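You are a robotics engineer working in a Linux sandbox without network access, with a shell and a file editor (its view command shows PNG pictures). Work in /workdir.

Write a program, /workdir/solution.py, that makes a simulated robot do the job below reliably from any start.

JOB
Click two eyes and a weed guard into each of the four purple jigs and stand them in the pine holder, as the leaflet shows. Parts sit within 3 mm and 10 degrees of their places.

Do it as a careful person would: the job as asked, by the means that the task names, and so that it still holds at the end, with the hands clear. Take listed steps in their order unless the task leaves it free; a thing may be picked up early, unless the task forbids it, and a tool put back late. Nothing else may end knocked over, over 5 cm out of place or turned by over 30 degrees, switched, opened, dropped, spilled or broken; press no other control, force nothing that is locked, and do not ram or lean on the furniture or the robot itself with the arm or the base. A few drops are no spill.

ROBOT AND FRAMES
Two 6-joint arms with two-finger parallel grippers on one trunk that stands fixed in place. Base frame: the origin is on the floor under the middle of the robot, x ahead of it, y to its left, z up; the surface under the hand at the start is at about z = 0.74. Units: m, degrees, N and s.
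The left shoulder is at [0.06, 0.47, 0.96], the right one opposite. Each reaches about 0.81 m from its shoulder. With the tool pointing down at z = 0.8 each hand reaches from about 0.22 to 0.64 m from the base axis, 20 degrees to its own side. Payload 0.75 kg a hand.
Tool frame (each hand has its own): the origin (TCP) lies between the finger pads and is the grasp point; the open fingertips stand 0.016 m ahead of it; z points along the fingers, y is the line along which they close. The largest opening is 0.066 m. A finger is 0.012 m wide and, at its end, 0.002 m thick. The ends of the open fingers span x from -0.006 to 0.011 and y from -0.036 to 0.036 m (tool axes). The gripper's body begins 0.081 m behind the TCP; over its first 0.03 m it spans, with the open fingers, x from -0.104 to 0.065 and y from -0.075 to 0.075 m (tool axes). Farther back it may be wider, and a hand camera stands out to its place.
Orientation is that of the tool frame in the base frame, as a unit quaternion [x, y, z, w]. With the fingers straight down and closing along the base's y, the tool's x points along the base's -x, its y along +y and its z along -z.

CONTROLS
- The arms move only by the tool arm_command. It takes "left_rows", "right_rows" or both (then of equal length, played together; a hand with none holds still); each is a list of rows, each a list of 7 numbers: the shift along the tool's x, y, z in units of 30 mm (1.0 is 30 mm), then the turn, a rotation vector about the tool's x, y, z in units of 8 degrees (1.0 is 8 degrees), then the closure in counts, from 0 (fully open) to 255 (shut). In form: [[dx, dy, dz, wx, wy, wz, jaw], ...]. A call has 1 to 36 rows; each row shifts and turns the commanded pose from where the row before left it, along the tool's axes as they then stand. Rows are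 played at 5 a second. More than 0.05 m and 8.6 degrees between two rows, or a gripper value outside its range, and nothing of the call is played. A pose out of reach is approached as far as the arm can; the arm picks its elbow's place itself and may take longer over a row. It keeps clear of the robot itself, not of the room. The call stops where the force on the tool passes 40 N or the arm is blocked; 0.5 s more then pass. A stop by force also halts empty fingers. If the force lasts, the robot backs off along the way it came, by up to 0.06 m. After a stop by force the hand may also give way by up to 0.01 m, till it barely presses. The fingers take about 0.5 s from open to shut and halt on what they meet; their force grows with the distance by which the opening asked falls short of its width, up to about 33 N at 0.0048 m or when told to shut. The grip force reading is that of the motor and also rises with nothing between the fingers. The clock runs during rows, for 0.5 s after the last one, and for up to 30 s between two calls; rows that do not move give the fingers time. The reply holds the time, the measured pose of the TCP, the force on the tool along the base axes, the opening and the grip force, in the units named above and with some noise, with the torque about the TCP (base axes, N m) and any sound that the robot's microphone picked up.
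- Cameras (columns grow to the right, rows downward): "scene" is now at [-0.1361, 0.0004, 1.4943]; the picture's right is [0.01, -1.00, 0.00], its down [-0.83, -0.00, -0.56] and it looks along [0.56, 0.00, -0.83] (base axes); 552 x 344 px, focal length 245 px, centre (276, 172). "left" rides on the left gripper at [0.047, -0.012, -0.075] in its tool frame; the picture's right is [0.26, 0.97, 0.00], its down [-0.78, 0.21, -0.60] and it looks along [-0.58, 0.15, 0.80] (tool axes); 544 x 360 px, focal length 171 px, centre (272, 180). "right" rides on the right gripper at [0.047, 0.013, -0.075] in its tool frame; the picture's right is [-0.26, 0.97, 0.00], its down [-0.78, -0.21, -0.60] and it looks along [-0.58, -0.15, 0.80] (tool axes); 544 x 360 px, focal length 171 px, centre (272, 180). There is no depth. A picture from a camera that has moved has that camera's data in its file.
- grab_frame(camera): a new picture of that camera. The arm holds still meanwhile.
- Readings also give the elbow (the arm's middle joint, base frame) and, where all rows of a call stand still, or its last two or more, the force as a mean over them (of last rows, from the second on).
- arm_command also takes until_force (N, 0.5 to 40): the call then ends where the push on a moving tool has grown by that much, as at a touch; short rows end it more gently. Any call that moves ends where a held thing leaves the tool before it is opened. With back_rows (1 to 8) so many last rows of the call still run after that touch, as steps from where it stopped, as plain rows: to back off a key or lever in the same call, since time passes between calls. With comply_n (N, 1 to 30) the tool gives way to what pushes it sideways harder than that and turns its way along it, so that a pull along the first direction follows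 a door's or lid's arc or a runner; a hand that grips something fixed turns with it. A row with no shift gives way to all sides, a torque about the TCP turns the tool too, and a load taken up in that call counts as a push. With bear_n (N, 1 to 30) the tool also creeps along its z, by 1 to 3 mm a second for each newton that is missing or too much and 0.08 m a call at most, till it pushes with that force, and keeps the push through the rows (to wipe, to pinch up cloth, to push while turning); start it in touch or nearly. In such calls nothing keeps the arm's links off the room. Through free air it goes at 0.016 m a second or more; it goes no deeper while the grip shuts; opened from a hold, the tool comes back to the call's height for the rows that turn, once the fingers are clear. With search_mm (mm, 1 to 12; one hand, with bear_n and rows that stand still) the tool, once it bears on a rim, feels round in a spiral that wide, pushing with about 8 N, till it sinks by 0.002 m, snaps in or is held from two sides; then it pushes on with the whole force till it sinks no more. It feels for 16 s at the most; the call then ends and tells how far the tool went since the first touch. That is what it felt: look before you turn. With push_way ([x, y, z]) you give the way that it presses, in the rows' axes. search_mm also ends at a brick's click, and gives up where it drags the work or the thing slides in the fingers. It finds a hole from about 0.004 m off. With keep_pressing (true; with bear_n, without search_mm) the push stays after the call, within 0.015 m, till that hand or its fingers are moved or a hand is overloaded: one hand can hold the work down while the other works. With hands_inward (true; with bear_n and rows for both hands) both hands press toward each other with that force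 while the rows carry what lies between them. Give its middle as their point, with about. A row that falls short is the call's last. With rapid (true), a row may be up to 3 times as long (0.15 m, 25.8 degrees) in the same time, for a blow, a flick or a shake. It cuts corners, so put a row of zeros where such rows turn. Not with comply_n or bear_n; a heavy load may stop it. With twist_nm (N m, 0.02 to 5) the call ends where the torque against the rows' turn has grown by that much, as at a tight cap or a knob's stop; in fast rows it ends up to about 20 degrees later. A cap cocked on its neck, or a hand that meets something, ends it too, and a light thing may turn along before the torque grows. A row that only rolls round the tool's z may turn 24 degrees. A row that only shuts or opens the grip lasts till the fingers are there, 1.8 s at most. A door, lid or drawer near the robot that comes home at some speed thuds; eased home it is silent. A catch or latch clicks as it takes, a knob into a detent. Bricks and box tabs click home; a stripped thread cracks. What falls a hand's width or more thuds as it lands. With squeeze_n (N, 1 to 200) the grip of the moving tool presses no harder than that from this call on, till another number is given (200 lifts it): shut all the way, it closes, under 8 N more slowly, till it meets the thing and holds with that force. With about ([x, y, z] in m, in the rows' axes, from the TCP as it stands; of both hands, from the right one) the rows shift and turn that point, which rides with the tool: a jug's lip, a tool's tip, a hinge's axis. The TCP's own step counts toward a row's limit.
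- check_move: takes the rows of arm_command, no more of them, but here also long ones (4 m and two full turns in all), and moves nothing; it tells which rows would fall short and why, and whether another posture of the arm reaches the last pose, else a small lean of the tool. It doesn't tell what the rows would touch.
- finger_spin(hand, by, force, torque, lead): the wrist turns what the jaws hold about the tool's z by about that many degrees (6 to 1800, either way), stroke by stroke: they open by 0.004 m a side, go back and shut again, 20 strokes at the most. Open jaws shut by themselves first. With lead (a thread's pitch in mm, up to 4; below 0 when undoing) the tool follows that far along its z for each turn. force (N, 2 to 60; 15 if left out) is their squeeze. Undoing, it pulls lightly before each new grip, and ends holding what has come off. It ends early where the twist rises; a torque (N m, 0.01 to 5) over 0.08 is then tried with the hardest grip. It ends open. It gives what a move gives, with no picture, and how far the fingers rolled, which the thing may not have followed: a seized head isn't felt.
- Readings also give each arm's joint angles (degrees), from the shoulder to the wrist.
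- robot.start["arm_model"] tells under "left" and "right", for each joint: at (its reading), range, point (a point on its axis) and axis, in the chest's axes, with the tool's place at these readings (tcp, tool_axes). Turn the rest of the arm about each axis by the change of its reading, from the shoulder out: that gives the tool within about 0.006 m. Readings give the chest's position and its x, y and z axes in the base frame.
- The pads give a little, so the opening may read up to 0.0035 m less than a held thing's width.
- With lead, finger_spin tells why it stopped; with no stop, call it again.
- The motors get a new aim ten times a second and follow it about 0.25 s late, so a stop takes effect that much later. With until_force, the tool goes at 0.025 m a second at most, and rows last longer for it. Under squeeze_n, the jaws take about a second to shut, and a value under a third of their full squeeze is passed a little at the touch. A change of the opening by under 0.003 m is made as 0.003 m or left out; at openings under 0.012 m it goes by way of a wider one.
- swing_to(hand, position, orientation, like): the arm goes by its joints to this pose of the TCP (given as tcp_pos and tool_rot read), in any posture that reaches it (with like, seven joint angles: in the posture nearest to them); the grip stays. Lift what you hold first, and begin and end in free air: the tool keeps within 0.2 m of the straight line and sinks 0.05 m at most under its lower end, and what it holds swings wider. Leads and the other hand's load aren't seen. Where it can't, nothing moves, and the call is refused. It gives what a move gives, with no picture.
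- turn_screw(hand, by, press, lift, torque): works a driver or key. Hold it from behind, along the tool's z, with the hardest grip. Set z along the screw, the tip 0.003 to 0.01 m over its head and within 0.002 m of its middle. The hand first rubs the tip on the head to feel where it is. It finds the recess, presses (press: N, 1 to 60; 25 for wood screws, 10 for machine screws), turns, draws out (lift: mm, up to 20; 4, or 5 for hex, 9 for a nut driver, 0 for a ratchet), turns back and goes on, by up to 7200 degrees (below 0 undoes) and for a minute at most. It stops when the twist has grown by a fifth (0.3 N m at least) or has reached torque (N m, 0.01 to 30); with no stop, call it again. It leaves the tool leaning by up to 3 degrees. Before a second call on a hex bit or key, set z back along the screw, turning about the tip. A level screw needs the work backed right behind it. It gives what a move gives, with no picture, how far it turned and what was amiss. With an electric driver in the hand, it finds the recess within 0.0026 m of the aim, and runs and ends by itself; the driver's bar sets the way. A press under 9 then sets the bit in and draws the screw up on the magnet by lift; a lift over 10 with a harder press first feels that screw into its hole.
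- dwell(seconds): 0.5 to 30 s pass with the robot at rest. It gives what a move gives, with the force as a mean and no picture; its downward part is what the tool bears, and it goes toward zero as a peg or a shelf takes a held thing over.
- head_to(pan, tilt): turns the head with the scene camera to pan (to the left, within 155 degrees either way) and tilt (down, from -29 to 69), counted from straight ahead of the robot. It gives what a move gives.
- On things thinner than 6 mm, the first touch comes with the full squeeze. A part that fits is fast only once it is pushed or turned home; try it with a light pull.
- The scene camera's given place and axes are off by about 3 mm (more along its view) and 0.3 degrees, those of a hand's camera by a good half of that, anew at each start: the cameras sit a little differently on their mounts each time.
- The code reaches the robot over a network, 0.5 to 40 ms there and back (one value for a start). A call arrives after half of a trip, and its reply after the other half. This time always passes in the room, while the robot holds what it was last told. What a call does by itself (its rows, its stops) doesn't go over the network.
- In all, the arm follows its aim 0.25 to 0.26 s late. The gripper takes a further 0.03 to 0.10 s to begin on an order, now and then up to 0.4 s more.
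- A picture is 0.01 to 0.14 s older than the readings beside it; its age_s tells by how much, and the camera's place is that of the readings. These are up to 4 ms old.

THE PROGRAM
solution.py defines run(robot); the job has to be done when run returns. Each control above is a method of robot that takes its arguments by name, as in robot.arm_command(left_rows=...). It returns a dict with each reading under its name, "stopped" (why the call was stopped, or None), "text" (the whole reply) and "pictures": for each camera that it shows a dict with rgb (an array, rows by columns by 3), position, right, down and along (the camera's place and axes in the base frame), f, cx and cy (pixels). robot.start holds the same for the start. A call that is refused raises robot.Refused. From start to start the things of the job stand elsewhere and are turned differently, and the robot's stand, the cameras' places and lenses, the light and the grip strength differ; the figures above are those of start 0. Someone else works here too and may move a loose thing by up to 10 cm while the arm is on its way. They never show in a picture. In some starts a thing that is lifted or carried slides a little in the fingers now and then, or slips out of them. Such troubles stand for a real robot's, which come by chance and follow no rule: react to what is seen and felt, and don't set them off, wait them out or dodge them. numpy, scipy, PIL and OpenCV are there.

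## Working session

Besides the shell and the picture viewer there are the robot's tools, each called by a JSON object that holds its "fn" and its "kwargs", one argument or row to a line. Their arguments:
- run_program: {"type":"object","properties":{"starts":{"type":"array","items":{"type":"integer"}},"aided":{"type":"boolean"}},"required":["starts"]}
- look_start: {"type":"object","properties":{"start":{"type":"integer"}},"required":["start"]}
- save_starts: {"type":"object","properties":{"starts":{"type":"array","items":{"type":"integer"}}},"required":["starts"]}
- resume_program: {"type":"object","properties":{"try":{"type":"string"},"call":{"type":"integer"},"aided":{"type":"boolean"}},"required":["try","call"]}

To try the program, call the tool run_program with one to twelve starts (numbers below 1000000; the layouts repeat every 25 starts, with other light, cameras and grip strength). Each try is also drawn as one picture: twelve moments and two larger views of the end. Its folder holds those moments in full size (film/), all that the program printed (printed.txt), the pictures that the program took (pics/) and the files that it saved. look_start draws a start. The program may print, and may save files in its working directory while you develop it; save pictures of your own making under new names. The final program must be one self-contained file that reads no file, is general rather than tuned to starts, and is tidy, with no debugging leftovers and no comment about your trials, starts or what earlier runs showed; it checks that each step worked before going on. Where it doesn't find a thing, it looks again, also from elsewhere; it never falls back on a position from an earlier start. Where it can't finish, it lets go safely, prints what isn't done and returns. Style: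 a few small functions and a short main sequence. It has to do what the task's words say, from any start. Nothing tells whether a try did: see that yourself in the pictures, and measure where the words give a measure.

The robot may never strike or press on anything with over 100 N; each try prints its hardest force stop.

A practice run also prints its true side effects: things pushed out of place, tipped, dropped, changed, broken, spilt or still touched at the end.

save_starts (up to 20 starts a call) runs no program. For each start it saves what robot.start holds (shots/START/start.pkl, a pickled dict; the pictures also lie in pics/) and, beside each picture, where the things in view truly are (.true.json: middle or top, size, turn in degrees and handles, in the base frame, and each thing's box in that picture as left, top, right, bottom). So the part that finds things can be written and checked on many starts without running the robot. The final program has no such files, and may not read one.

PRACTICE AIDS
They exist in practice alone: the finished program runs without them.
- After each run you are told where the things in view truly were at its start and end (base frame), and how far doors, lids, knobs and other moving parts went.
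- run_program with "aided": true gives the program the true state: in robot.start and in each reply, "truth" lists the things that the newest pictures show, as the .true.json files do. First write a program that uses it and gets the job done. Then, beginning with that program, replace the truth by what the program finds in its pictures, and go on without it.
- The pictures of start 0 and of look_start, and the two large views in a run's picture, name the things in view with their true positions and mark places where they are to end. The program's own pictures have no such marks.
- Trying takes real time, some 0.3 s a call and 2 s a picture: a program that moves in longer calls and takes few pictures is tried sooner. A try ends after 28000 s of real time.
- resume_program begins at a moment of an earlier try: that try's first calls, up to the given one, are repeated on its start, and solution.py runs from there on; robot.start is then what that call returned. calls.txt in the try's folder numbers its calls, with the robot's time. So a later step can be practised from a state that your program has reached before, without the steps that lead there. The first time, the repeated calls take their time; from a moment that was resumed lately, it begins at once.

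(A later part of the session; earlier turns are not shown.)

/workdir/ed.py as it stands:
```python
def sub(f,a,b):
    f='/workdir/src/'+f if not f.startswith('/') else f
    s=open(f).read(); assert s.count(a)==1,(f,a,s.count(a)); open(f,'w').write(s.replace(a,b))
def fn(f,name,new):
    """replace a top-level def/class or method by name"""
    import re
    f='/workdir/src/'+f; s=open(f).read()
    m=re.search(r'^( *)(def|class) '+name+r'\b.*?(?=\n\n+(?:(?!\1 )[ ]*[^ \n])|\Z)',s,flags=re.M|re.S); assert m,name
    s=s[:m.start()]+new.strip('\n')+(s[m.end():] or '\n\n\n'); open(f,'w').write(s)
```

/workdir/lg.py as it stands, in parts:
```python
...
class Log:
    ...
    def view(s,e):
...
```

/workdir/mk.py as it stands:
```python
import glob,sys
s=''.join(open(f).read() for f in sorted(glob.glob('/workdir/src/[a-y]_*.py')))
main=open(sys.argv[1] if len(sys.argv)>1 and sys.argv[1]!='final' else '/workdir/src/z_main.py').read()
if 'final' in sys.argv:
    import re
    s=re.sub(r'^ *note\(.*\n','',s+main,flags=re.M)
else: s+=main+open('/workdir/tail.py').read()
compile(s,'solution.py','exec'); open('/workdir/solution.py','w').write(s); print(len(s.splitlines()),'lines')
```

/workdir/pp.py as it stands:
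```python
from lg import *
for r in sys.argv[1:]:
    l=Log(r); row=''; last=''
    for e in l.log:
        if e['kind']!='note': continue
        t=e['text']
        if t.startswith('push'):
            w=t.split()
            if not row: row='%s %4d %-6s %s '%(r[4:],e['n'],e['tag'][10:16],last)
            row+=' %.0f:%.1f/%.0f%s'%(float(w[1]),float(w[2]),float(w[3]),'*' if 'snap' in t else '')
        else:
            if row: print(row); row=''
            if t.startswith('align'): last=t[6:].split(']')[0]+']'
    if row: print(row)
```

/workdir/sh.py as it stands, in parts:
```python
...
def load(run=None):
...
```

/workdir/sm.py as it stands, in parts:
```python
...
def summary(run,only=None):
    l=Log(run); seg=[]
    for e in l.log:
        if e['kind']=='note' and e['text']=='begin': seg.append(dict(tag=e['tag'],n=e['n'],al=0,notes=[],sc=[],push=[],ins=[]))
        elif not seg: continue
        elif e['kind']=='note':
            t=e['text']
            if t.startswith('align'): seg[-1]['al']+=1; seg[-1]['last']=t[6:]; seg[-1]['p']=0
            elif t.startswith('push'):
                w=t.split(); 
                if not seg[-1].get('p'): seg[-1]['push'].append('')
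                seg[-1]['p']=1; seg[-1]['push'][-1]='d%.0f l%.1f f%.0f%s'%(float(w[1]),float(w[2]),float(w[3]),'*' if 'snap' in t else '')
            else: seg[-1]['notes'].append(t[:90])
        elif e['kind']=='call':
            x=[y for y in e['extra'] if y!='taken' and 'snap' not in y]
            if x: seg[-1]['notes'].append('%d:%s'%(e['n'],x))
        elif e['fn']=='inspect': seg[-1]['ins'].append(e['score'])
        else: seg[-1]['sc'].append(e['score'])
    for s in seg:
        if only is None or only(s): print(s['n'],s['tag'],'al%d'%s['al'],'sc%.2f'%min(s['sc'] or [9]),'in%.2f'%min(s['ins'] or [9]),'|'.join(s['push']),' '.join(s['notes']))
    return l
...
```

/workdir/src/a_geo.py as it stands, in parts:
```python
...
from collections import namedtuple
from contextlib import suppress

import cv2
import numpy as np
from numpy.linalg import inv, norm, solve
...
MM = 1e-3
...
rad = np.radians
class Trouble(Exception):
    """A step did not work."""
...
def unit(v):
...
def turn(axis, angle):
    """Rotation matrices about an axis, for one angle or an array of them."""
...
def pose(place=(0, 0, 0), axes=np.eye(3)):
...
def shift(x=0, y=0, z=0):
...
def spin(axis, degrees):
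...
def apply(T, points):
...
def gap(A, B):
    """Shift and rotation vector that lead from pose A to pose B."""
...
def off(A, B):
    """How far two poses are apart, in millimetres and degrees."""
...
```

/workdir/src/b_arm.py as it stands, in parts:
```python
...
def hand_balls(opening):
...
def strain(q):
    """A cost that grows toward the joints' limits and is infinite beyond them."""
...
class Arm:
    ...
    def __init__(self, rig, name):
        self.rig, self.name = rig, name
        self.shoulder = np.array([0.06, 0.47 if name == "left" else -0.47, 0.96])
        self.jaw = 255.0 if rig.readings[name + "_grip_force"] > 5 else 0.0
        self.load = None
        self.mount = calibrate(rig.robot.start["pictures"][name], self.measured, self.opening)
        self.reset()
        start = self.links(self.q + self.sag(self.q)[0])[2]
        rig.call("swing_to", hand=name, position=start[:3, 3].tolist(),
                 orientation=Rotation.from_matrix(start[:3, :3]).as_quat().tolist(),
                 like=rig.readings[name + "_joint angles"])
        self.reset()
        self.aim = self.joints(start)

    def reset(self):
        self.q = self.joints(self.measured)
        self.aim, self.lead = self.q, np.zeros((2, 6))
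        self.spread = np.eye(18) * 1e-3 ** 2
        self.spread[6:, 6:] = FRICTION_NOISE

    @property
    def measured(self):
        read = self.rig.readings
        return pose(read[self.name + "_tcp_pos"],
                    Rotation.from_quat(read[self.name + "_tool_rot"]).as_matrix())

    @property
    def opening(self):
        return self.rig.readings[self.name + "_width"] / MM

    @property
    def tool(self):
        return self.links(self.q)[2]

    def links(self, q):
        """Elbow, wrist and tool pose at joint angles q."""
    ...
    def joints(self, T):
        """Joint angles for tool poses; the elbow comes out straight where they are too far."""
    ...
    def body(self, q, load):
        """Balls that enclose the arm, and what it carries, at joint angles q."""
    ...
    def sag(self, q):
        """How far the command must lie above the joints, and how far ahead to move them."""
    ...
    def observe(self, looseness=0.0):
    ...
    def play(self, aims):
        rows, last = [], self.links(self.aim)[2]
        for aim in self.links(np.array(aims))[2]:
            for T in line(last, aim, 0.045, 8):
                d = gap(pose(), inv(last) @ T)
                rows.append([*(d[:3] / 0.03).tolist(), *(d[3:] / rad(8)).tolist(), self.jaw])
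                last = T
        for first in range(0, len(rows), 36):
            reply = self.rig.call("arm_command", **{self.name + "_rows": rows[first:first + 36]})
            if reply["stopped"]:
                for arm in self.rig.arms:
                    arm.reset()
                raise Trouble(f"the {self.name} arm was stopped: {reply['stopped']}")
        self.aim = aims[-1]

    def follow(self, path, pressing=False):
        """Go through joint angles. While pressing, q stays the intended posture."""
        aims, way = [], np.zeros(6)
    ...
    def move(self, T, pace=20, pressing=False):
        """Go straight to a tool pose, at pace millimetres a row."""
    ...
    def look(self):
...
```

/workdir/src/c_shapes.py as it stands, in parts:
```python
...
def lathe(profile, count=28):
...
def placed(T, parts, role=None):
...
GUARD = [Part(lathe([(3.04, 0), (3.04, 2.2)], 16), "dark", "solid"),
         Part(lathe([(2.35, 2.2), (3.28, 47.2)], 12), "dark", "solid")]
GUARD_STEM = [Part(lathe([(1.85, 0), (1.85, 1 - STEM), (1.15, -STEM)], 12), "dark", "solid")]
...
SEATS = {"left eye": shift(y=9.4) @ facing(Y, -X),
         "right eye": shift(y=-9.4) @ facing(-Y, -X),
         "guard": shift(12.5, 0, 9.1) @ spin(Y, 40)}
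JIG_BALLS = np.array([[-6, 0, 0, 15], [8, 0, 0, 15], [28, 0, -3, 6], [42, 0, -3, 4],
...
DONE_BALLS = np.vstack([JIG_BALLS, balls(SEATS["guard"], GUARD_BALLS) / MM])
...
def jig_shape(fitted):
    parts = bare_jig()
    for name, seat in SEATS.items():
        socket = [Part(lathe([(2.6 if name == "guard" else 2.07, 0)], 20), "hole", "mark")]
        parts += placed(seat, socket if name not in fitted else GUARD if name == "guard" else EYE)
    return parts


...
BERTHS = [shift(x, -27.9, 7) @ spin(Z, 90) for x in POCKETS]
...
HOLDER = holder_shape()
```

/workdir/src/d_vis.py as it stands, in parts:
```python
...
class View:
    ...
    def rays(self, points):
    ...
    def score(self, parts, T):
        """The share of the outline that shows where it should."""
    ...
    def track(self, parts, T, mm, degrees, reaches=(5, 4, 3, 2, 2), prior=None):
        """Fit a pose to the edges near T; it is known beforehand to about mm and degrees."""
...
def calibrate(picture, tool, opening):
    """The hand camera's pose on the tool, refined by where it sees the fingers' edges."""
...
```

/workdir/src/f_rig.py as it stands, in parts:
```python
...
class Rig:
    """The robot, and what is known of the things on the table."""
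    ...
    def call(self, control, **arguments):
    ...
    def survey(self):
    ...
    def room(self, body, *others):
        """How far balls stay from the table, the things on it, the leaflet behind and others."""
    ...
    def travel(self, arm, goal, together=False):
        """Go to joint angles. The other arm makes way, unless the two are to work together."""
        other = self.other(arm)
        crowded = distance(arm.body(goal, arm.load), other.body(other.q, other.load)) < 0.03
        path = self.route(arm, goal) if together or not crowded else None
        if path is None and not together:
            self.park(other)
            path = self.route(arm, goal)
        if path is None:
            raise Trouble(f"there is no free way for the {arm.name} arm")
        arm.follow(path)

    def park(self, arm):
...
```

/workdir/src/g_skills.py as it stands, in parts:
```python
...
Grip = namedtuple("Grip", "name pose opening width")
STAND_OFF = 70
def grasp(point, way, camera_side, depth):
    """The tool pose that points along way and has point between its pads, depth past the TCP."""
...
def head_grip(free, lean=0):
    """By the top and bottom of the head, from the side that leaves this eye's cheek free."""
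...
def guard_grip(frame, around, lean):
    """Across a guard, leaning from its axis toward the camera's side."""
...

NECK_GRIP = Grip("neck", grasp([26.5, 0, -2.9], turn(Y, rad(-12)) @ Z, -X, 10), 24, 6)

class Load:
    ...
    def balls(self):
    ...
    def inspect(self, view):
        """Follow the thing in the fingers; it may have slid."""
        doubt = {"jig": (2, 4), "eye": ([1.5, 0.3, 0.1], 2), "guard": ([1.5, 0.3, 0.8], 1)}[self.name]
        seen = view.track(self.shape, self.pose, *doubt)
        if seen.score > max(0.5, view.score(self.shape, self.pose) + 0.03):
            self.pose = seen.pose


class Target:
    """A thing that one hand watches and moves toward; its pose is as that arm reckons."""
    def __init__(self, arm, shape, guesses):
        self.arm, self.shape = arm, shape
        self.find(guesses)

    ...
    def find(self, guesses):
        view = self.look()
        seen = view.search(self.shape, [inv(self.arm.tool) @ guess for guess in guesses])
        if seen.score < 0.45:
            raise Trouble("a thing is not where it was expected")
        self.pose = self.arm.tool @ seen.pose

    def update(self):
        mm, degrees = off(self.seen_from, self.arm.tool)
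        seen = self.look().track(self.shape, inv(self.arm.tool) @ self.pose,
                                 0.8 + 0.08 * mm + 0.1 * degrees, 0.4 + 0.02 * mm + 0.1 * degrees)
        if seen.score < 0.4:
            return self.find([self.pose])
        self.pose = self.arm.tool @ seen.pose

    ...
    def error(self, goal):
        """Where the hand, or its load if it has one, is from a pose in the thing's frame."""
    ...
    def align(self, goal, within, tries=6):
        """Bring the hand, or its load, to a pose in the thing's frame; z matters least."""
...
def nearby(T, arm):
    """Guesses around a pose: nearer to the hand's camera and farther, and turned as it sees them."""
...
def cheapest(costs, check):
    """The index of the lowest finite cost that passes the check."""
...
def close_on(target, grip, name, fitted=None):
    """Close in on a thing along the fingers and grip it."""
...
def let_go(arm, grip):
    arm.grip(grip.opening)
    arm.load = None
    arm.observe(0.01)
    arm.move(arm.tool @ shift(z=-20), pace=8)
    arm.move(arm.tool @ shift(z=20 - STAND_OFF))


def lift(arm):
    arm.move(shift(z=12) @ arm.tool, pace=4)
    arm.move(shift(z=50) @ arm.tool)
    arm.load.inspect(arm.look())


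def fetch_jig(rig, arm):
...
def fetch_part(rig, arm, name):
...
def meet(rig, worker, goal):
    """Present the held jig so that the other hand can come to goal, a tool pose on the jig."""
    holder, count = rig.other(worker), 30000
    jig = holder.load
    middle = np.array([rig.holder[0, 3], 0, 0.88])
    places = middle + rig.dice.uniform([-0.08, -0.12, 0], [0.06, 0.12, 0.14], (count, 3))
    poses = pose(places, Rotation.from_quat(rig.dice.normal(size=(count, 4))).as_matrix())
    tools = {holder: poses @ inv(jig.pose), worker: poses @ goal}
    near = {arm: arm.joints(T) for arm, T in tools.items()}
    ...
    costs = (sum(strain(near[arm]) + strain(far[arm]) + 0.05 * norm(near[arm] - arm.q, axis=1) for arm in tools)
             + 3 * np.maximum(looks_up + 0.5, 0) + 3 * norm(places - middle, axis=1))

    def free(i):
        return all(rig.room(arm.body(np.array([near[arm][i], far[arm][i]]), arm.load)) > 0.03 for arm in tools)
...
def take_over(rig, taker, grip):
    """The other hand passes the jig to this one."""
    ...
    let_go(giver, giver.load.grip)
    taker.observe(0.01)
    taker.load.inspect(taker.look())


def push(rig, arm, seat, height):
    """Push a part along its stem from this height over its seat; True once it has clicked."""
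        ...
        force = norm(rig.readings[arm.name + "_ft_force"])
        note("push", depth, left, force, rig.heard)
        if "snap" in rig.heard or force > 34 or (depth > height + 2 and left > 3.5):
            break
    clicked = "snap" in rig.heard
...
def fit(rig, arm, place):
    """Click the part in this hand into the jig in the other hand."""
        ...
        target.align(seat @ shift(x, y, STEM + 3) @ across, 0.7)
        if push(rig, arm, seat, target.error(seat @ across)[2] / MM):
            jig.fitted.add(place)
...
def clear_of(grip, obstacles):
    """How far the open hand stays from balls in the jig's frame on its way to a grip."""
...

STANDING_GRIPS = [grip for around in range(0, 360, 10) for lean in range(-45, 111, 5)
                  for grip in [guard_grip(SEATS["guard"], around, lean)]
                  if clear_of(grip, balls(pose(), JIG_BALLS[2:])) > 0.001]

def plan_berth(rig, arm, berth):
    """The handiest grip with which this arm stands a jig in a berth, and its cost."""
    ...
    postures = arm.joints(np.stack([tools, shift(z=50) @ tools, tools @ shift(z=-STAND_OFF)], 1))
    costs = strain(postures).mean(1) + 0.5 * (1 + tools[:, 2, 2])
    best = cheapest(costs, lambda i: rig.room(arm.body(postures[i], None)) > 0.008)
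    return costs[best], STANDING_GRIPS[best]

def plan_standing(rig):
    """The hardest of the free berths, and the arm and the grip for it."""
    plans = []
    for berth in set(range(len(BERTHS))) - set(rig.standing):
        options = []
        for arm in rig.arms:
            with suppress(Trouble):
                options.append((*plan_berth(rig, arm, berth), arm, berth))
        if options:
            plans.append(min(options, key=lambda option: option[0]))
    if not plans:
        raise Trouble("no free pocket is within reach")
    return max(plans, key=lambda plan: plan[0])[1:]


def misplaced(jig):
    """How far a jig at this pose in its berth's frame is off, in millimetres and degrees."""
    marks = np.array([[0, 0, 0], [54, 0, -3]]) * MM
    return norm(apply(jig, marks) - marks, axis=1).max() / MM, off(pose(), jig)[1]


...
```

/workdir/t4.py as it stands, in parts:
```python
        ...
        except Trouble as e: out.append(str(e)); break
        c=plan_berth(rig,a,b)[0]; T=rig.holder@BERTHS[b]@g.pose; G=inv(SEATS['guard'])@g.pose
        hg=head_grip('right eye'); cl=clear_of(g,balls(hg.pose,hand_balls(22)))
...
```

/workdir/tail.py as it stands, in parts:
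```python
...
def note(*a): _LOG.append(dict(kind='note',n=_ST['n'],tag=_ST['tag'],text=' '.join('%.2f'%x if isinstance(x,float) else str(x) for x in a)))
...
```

```bash
cd /workdir; python - <<'E'
from ed import *
sub('c_shapes.py','shift(12.5, 0, 9.1) @ spin(Y, 40)','shift(13.6, 0, 10.1) @ spin(Y, 50)')
sub('c_shapes.py','lathe([(2.6 if name == "guard" else 2.07, 0)], 20)','lathe([(2.5, -1.3) if name == "guard" else (2.07, 0)], 20)')
sub('c_shapes.py','(3.28, 47.2)','(3.15, 48)')
# arm: resync, loss of load
sub('b_arm.py','''        self.jaw = 255.0 if rig.readings[name + "_grip_force"] > 5 else 0.0
        self.load = None
        self.mount = calibrate(rig.robot.start["pictures"][name], self.measured, self.opening)
        self.reset()
        start = self.links(self.q + self.sag(self.q)[0])[2]
        rig.call("swing_to", hand=name, position=start[:3, 3].tolist(),
                 orientation=Rotation.from_matrix(start[:3, :3]).as_quat().tolist(),
                 like=rig.readings[name + "_joint angles"])
        self.reset()
        self.aim = self.joints(start)

    def reset(self):
        self.q = self.joints(self.measured)
        self.aim, self.lead = self.q, np.zeros((2, 6))
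        self.spread = np.eye(18) * 1e-3 ** 2
''','''        self.jaw, self.load, self.engaged = 0.0, None, False
        self.mount = calibrate(rig.robot.start["pictures"][name], self.measured, self.opening)
        self.take_hold()

    def take_hold(self):
        """Command the present pose outright, so that later rows start from a known aim."""
        q = self.joints(self.measured)
        self.aim = q + self.sag(q)[0]
        T = self.links(self.aim)[2]
        self.rig.call("swing_to", hand=self.name, position=T[:3, 3].tolist(),
                      orientation=Rotation.from_matrix(T[:3, :3]).as_quat().tolist(),
                      like=self.rig.readings[self.name + "_joint angles"])
        self.q, self.lead = self.joints(self.measured), np.zeros((2, 6))
        self.spread = np.eye(18) * 1e-3 ** 2
''')
sub('b_arm.py','''                    arm.reset()
''','''                    arm.take_hold()
''')
sub('b_arm.py','''        self.aim = aims[-1]
''','''        self.aim = aims[-1]
        if any(arm.has_lost_load for arm in self.rig.arms):
            raise Trouble("a thing has slipped out of the fingers")
''')
sub('b_arm.py','''    @property
    def tool(self):''','''    @property
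    def has_lost_load(self):
        return self.load is not None and self.opening < self.load.grip.width / 2

    @property
    def tool(self):''')
sub('f_rig.py','''        arm.follow(path)
''','''        arm.engaged = False
        arm.follow(path)
''')
sub('g_skills.py','''        self.arm, self.shape = arm, shape
''','''        self.arm, self.shape, arm.engaged = arm, shape, True
''')
sub('g_skills.py','''            raise Trouble("a thing is not where it was expected")
        self.pose = self.arm.tool @ seen.pose
''','''            raise Trouble("a thing is not where it was expected")
        self.pose = self.arm.tool @ seen.pose
        self.first_axes = self.pose[:3, :3]
''')
sub('g_skills.py','''        seen = self.look().track(self.shape, inv(self.arm.tool) @ self.pose,
                                 0.8 + 0.08 * mm + 0.1 * degrees, 0.4 + 0.02 * mm + 0.1 * degrees)
''','''        last, prior = inv(self.arm.tool) @ [self.pose, pose(self.pose[:3, 3], self.first_axes)]
        seen = self.look().track(self.shape, last, 0.8 + 0.08 * mm + 0.1 * degrees, 1, prior=prior)
''')
sub('g_skills.py','''        if seen.score > max(0.5, view.score(self.shape, self.pose) + 0.03):''','''        if seen.score > max(0.4, view.score(self.shape, self.pose) + 0.04):''')
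sub('g_skills.py','NECK_GRIP = Grip("neck", grasp([26.5, 0, -2.9], turn(Y, rad(-12)) @ Z, -X, 10), 24, 6)','NECK_GRIP = Grip("neck", grasp([26.5, 0, -2.9], turn(Y, rad(-12)) @ Z, -X, 10), 24, 7)')
sub('g_skills.py','''    arm.grip(grip.opening)
    arm.load = None
    arm.observe(0.01)
    arm.move(arm.tool @ shift(z=-20), pace=8)
    arm.move(arm.tool @ shift(z=20 - STAND_OFF))
''','''    arm.load, arm.engaged = None, True
    arm.grip(grip.opening)
    arm.observe(0.01)
    arm.move(arm.tool @ shift(z=-20), pace=8)
    arm.move(arm.tool @ shift(z=20 - STAND_OFF))
    arm.engaged = False
''')
sub('g_skills.py','''    arm.move(shift(z=50) @ arm.tool)
''','''    arm.move(shift(z=50) @ arm.tool)
    arm.engaged = False
''')
sub('g_skills.py','''    taker.observe(0.01)
''','''    taker.observe(0.01)
    taker.engaged = False
''')
sub('g_skills.py','''    middle = np.array([rig.holder[0, 3], 0, 0.88])
    places = middle + rig.dice.uniform([-0.08, -0.12, 0], [0.06, 0.12, 0.14], (count, 3))
''','''    middle = np.array([rig.holder[0, 3] - 0.04, 0, 0.88])
    places = middle + rig.dice.uniform([-0.06, -0.12, 0], [0.06, 0.12, 0.14], (count, 3))
''')
sub('g_skills.py','''             + 3 * np.maximum(looks_up + 0.5, 0) + 3 * norm(places - middle, axis=1))
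''','''             + 3 * np.maximum(looks_up + 0.5, 0) + 3 * norm(places - middle, axis=1)
             + 6 * np.maximum(rad(65) - near[worker][:, 2], 0))
''')
sub('g_skills.py','''def push(rig, arm, seat, height):''','''def push(rig, arm, seat, height, target, goal):''')
sub('g_skills.py','''        note("push", depth, left, force, rig.heard)
''','''        note("push", depth, left, force, rig.heard)
        note("probe", *probe(target, goal, depth - height, left))
''')
sub('g_skills.py','''(depth > height + 2 and left > 3.5)''','''(depth > height + 2 and left > (3.2 if arm.load.name == "guard" else 1.5))''')
sub('g_skills.py','''target.error(seat @ across)[2] / MM):''','''target.error(seat @ across)[2] / MM, target, seat @ across):''')
sub('g_skills.py','''    costs = strain(postures).mean(1) + 0.5 * (1 + tools[:, 2, 2])
''','''    head_hidden = np.maximum(-np.array([inv(grip.pose)[0, :3] @ SEATS["guard"][:3, 2] for grip in STANDING_GRIPS]) + 0.2, 0)
    head_hidden = np.clip(np.array([grip.pose[:3, 0] @ SEATS["guard"][:3, 2] for grip in STANDING_GRIPS]) + 0.3, 0, 0.4)
    in_hand = np.array([arm.load is not None and arm.load.grip is grip for grip in STANDING_GRIPS])
    costs = strain(postures).mean(1) + 0.5 * (1 + tools[:, 2, 2]) + head_hidden - 0.3 * in_hand
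''')
s=open('src/g_skills.py').read(); import re
s=re.sub(r'    head_hidden = np.maximum.*\n','',s); s=s[:s.index('def misplaced')]+'''def misplacement(target, shape):
    """The pose of the jig in the watched berth, and how far it is off across the line of sight."""
    berth = inv(target.arm.tool) @ target.pose
    seen = target.view.track(shape, berth, 3, 6)
    marks = np.array([[0, 0, 0], [54, 0, -3]]) * MM
    wanted, found = (target.view.rays(apply(T, marks)) for T in (berth, seen.pose))
    mm = norm(np.cross(unit(wanted), found), axis=1).max() / MM
    note("stands", seen.score, mm, off(berth, seen.pose)[1])
    return target.arm.tool @ seen.pose, seen.score > 0.5 and mm < 2.4 and off(berth, seen.pose)[1] < 8


def stand(rig, arm, berth):
    jig, place = arm.load, rig.holder @ BERTHS[berth]
    rig.travel(arm, arm.joints(shift(z=50) @ place @ inv(jig.pose)))
    shape = HOLDER + [part for k in rig.standing for part in placed(BERTHS[k], jig.shape, "screen")]
    target = Target(arm, placed(inv(BERTHS[berth]), shape), nearby(place, arm))
    target.align(shift(z=24), 3)
    target.align(shift(z=9), 0.7)
    arm.move(target.pose @ shift(z=-1.5) @ inv(jig.pose), pace=2)
    target.update()
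    note("down", (target.error(pose())[:3] / MM).round(1))
    let_go(arm, jig.grip)
    target.shape = target.shape + placed(pose(), jig.shape, "screen")
    target.update()
    found, good = misplacement(target, jig.shape)
    if not good:
        close_on(Target(arm, jig.shape, nearby(found, arm)), jig.grip, "jig", jig.fitted)
        lift(arm)
        raise Trouble("the jig did not stand right")
    rig.standing.append(berth)


'''
open('src/g_skills.py','w').write(s)
E
cat > src/z_main.py <<'E'
# ---------------------------------------------------------------- the job

PATIENCE = 12


def pass_toward(rig, arm, grip):
    """Pass the jig to the other hand, as the next step to this arm having it in this grip."""
    other = rig.other(arm)
    if arm.load:
        return take_over(rig, other, NECK_GRIP)
    held = other.load
    hand = balls(inv(held.pose), hand_balls(other.opening))
    if held.grip.name.endswith("eye") and clear_of(grip, hand) < 0.004:
        grip = guard_grip(SEATS["guard"], -155 * np.sign(inv(held.pose)[1, 3]), 20)
    elif held.grip.name == "guard":
        grip = NECK_GRIP
    take_over(rig, arm, grip)


def advance(rig):
    """Take the next step of the job."""
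    left, right = rig.arms
    jig = next((arm.load for arm in rig.arms if arm.load and arm.load.name == "jig"), None)
    if jig is None:
        return fetch_jig(rig, left)
    place = next((place for place in SEATS if place not in jig.fitted), None)
    if place is None:
        grip, arm, berth = plan_standing(rig)
        if arm.load and jig.grip is grip:
            stand(rig, arm, berth)
        else:
            pass_toward(rig, arm, grip)
    elif left.load is None or place not in ("guard", jig.grip.name):
        pass_toward(rig, left, head_grip(place))
    elif right.load is None:
        fetch_part(rig, right, place.split()[-1])
    else:
        fit(rig, right, place)


def recover(rig):
    """Get the hands free after a step that failed, and look at the table anew."""
    for arm in rig.arms:
        if arm.has_lost_load:
            note("LOST", arm.name, arm.load.name)
            arm.load = None
            raise RuntimeError("lost")
    for arm in rig.arms:
        if arm.engaged:
            arm.engaged = False
            lifts = arm.load and arm.load.name == "jig"
            arm.move(shift(z=50) @ arm.tool if lifts else arm.tool @ shift(z=-50), pace=8)
    rig.survey()


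def run(robot):
    rig, troubles, upset = Rig(robot), 0, False
    while len(rig.standing) < len(BERTHS) and troubles < PATIENCE:
        try:
            if upset:
                recover(rig)
            upset = False
            advance(rig)
        except (Trouble, robot.Refused) as trouble:
            print("Trying again:", trouble)
            troubles, upset = troubles + 1, True
    for arm in rig.arms:
        rig.park(arm)
    print(len(rig.standing), "jigs stand in the holder")
E
cat >> tail.py <<'E'
def probe(target,goal,over,left):
    if not 2<over<4 or left>2.5: return ()
    import copy
    t=copy.copy(target); keep=t.arm.load.pose; t.arm.load.inspect=lambda v:None
    v=t.look(); del t.arm.load.inspect
    s=v.track(t.shape,inv(t.arm.tool)@t.pose,4,1,(8,6,5,4,3,2,2))
    return (s.score,(gap(pose(),inv(s.pose@goal)@keep)[:3]/MM).round(1))
E
python - <<'E'
import re
s=open('/workdir/sm.py').read()
s=s.replace("            elif t.startswith('push'):","            elif t.strip()=='probe': pass\n            elif t.startswith('push'):"); open('/workdir/sm.py','w').write(s)
s=open('/workdir/pp.py').read()
s=s.replace("        else:\n            if row","        elif t.startswith('probe'): row+=t[5:]\n        else:\n            if row"); open('/workdir/pp.py','w').write(s)
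E
python t4.py | tail -25; python mk.py
```

```text
 0 3r 1.0 t35 l 80 a -20 ! | 2r 0.7 t26 l 75 a -10 ! | 1l 0.6 t24 l 30 a -20   | 0l 0.5 t16 l 35 a -10  
 1 2r 0.6 t23 l 50 a  30   | 1l 0.6 t22 l 70 a -10   | 0l 0.5 t22 l 70 a -10   | 3r 0.4 t16 l 45 a  20  
 2 0l 0.5 t17 l 65 a  10   | 1l 0.4 t 9 l 55 a  10   | 3l 0.3 t 9 l 55 a -10   | 2l 0.3 t 5 l 55 a  -0  
 3 3l 1.0 t21 l-30 a 170   | 2l 1.0 t20 l-30 a-180   | 1r 0.7 t24 l 55 a -30   | 0r 0.5 t17 l 65 a -10  
 4 1l 0.8 t12 l-40 a-170   | 3l 0.8 t10 l-40 a-180   | 2l 0.8 t10 l-40 a-180   | 0r 0.6 t19 l 60 a -20  
 5 0l 1.5 t53 l100 a  20   | 1l 1.0 t35 l 80 a  20   | 2l 0.7 t26 l 75 a  10   | 3l 0.5 t17 l 65 a  10  
 6 1l 1.4 t38 l 15 a  30   | 3l 1.2 t34 l 20 a  30   | 0r 1.0 t30 l 25 a -30   | no free pocket is within reach
 7 0l 1.7 t49 l 95 a  20   | 1l 1.1 t35 l 80 a  20   | 2r 0.6 t27 l 30 a  30   | 3r 0.5 t21 l 30 a  10  
 8 2l 0.9 t16 l-35 a-170   | 1l 0.9 t30 l 20 a -10   | 0r 1.0 t25 l 35 a -30   | 3l 0.8 t12 l-40 a-170  
 9 3l 1.0 t34 l 20 a -30   | 2l 0.7 t28 l 25 a -20   | 0r 0.7 t26 l 75 a -10 ! | 1l 0.8 t15 l 35 a  -0  
10 1r 1.3 t30 l-20 a 170   | 0r 1.2 t30 l-20 a 170   | 2l 0.6 t23 l 50 a  30   | 3l 0.4 t16 l 45 a  20  
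11 1l 1.0 t34 l 20 a  30   | 3l 0.9 t30 l 20 a  10   | 2l 1.2 t25 l-25 a-180   | 0r 0.8 t27 l 30 a -30  
12 3l 1.0 t30 l 20 a -10   | 2l 0.9 t20 l-30 a-180   | 1r 0.7 t26 l 70 a -20 ! | 0r 0.5 t17 l 65 a -10  
13 0r 1.3 t38 l 15 a  30   | 1l 1.0 t36 l 75 a  30   | 2l 0.6 t22 l 65 a  20   | 3l 0.4 t13 l 60 a  10  
14 2l 0.9 t30 l 75 a -20   | 3r 0.8 t30 l 75 a  20   | 1l 0.6 t22 l 65 a -20   | 0l 0.4 t13 l 60 a -10  
15 2r 1.1 t36 l 75 a  30   | 1l 0.9 t30 l 75 a -20   | 3r 0.7 t26 l 70 a  20   | 0l 0.7 t26 l 75 a -10  
16 3r 0.5 t17 l 65 a  10   | 2l 0.4 t16 l 45 a -20   | 1l 0.3 t12 l 40 a -10   | 0l 0.3 t10 l 40 a  -0  
17 0r 0.9 t32 l 20 a  20   | 1r 0.8 t30 l 20 a  10   | 2l 0.7 t22 l 65 a  20   | 3l 0.5 t13 l 60 a  10  
18 0l 1.1 t35 l 80 a  20   | 1l 0.8 t31 l 80 a  10   | 2l 0.7 t25 l 75 a  -0   | 3r 0.5 t24 l 30 a  20  
19 2l 0.7 t26 l 25 a  10   | 1l 0.8 t 9 l-45 a 170   | 3l 0.6 t30 l 20 a  10   | 0r 0.6 t22 l 70 a -10 !
20 0l 0.8 t30 l 75 a  20   | 1l 0.5 t17 l 55 a  20   | 2l 0.4 t 9 l 55 a  10   | 3l 0.3 t 5 l 55 a  -0  
21 3r 1.9 t61 l110 a -10 ! | 2l 1.1 t23 l 50 a -30   | 1l 0.6 t25 l 35 a -30   | 0l 0.4 t16 l 35 a -10  
22 3r 1.7 t61 l110 a -10 ! | 2r 1.2 t41 l 90 a -10 ! | 1l 0.6 t25 l 35 a -30   | 0l 0.4 t21 l 30 a -10  
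23 3l 0.8 t17 l-40 a-160   | 2l 0.8 t30 l 20 a -10   | 1r 0.8 t23 l 40 a -30   | 0r 0.5 t17 l 40 a -20  
24 0l 0.9 t31 l 80 a  10   | 1l 0.7 t26 l 75 a  10   | 2l 0.6 t25 l 75 a  -0   | 3l 0.6 t20 l 70 a  -0  
1175 lines
```

```bash
cd /workdir; python - <<'E'
from ed import *
fn('g_skills.py','plan_berth','''
def plan_berth(rig, arm, berth, earlier):
    """The cost of the handiest grip with which this arm fills a berth after earlier ones, and that grip."""
    grips = np.array([grip.pose for grip in STANDING_GRIPS])
    tools = rig.holder @ BERTHS[berth] @ grips
    postures = arm.joints(np.stack([tools, shift(z=50) @ tools, tools @ shift(z=-STAND_OFF)], 1))
    head_hidden = np.clip(grips[:, :3, 0] @ SEATS["guard"][:3, 2] + 0.3, 0, 0.4)
    in_hand = np.array([arm.load is not None and arm.load.grip is grip for grip in STANDING_GRIPS])
    costs = strain(postures).mean(1) + 0.5 * (1 + tools[:, 2, 2]) + head_hidden + 0.3 * ~in_hand
    neighbours = [balls(rig.holder @ BERTHS[k], DONE_BALLS) for k in earlier]
    best = cheapest(costs, lambda i: rig.room(arm.body(postures[i], None), *neighbours) > 0.008)
    return costs[best], STANDING_GRIPS[best]
''')
fn('g_skills.py','plan_standing','''
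def plan_standing(rig):
    """The grip, the arm and the berth for the next jig, such that the later ones get in as well."""
    free = set(range(len(BERTHS))) - set(rig.standing)

    @cache
    def fill(berth, earlier):
        options = [(100, None, None)]
        for arm in rig.arms:
            with suppress(Trouble):
                options.append((*plan_berth(rig, arm, berth, earlier), arm))
        return min(options, key=lambda option: option[0])

    order = min(permutations(free), key=lambda order: sum(
        fill(berth, frozenset(order[:k]))[0] ** 2 * (1 + 0.01 * k) for k, berth in enumerate(order)))
    _, grip, arm = fill(order[0], frozenset())
    if grip is None:
        raise Trouble("no free pocket is within reach")
    return grip, arm, order[0]
''')
sub('a_geo.py','from contextlib import suppress\n','from contextlib import suppress\nfrom functools import cache\nfrom itertools import permutations\n')
sub('g_skills.py','range(-45, 111, 5)','range(-45, 121, 5)')
E
sed -i 's/plan_berth(rig,a,b)/plan_berth(rig,a,b,())/' t4.py; time python t4.py | tail -25 | awk 'NR==1||NR==7||NR==22||NR==23||/no free/'; python mk.py
```

```text
 0 3r 1.3 t35 l 80 a -20 ! | 2r 1.0 t26 l 75 a -10 ! | 0l 0.8 t25 l 25 a  -0   | 1r 0.9 t25 l 75 a  -0 !
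 6 1l 1.7 t38 l 15 a  30   | 2l 1.4 t34 l 20 a  30   | 3l 1.5 t34 l 20 a  30   | 0r 1.3 t30 l 25 a -30  
21 3r 2.2 t61 l110 a -10 ! | 2l 1.4 t23 l 50 a -30   | 1l 0.9 t25 l 35 a -30   | 0l 0.7 t16 l 35 a -10  
22 3r 2.0 t61 l110 a -10 ! | 2r 1.5 t41 l 90 a -10 ! | 1l 0.9 t25 l 35 a -30   | 0l 0.7 t21 l 30 a -10  
1184 lines
real	0m11.692s
user	0m11.826s
sys	0m0.064s
```

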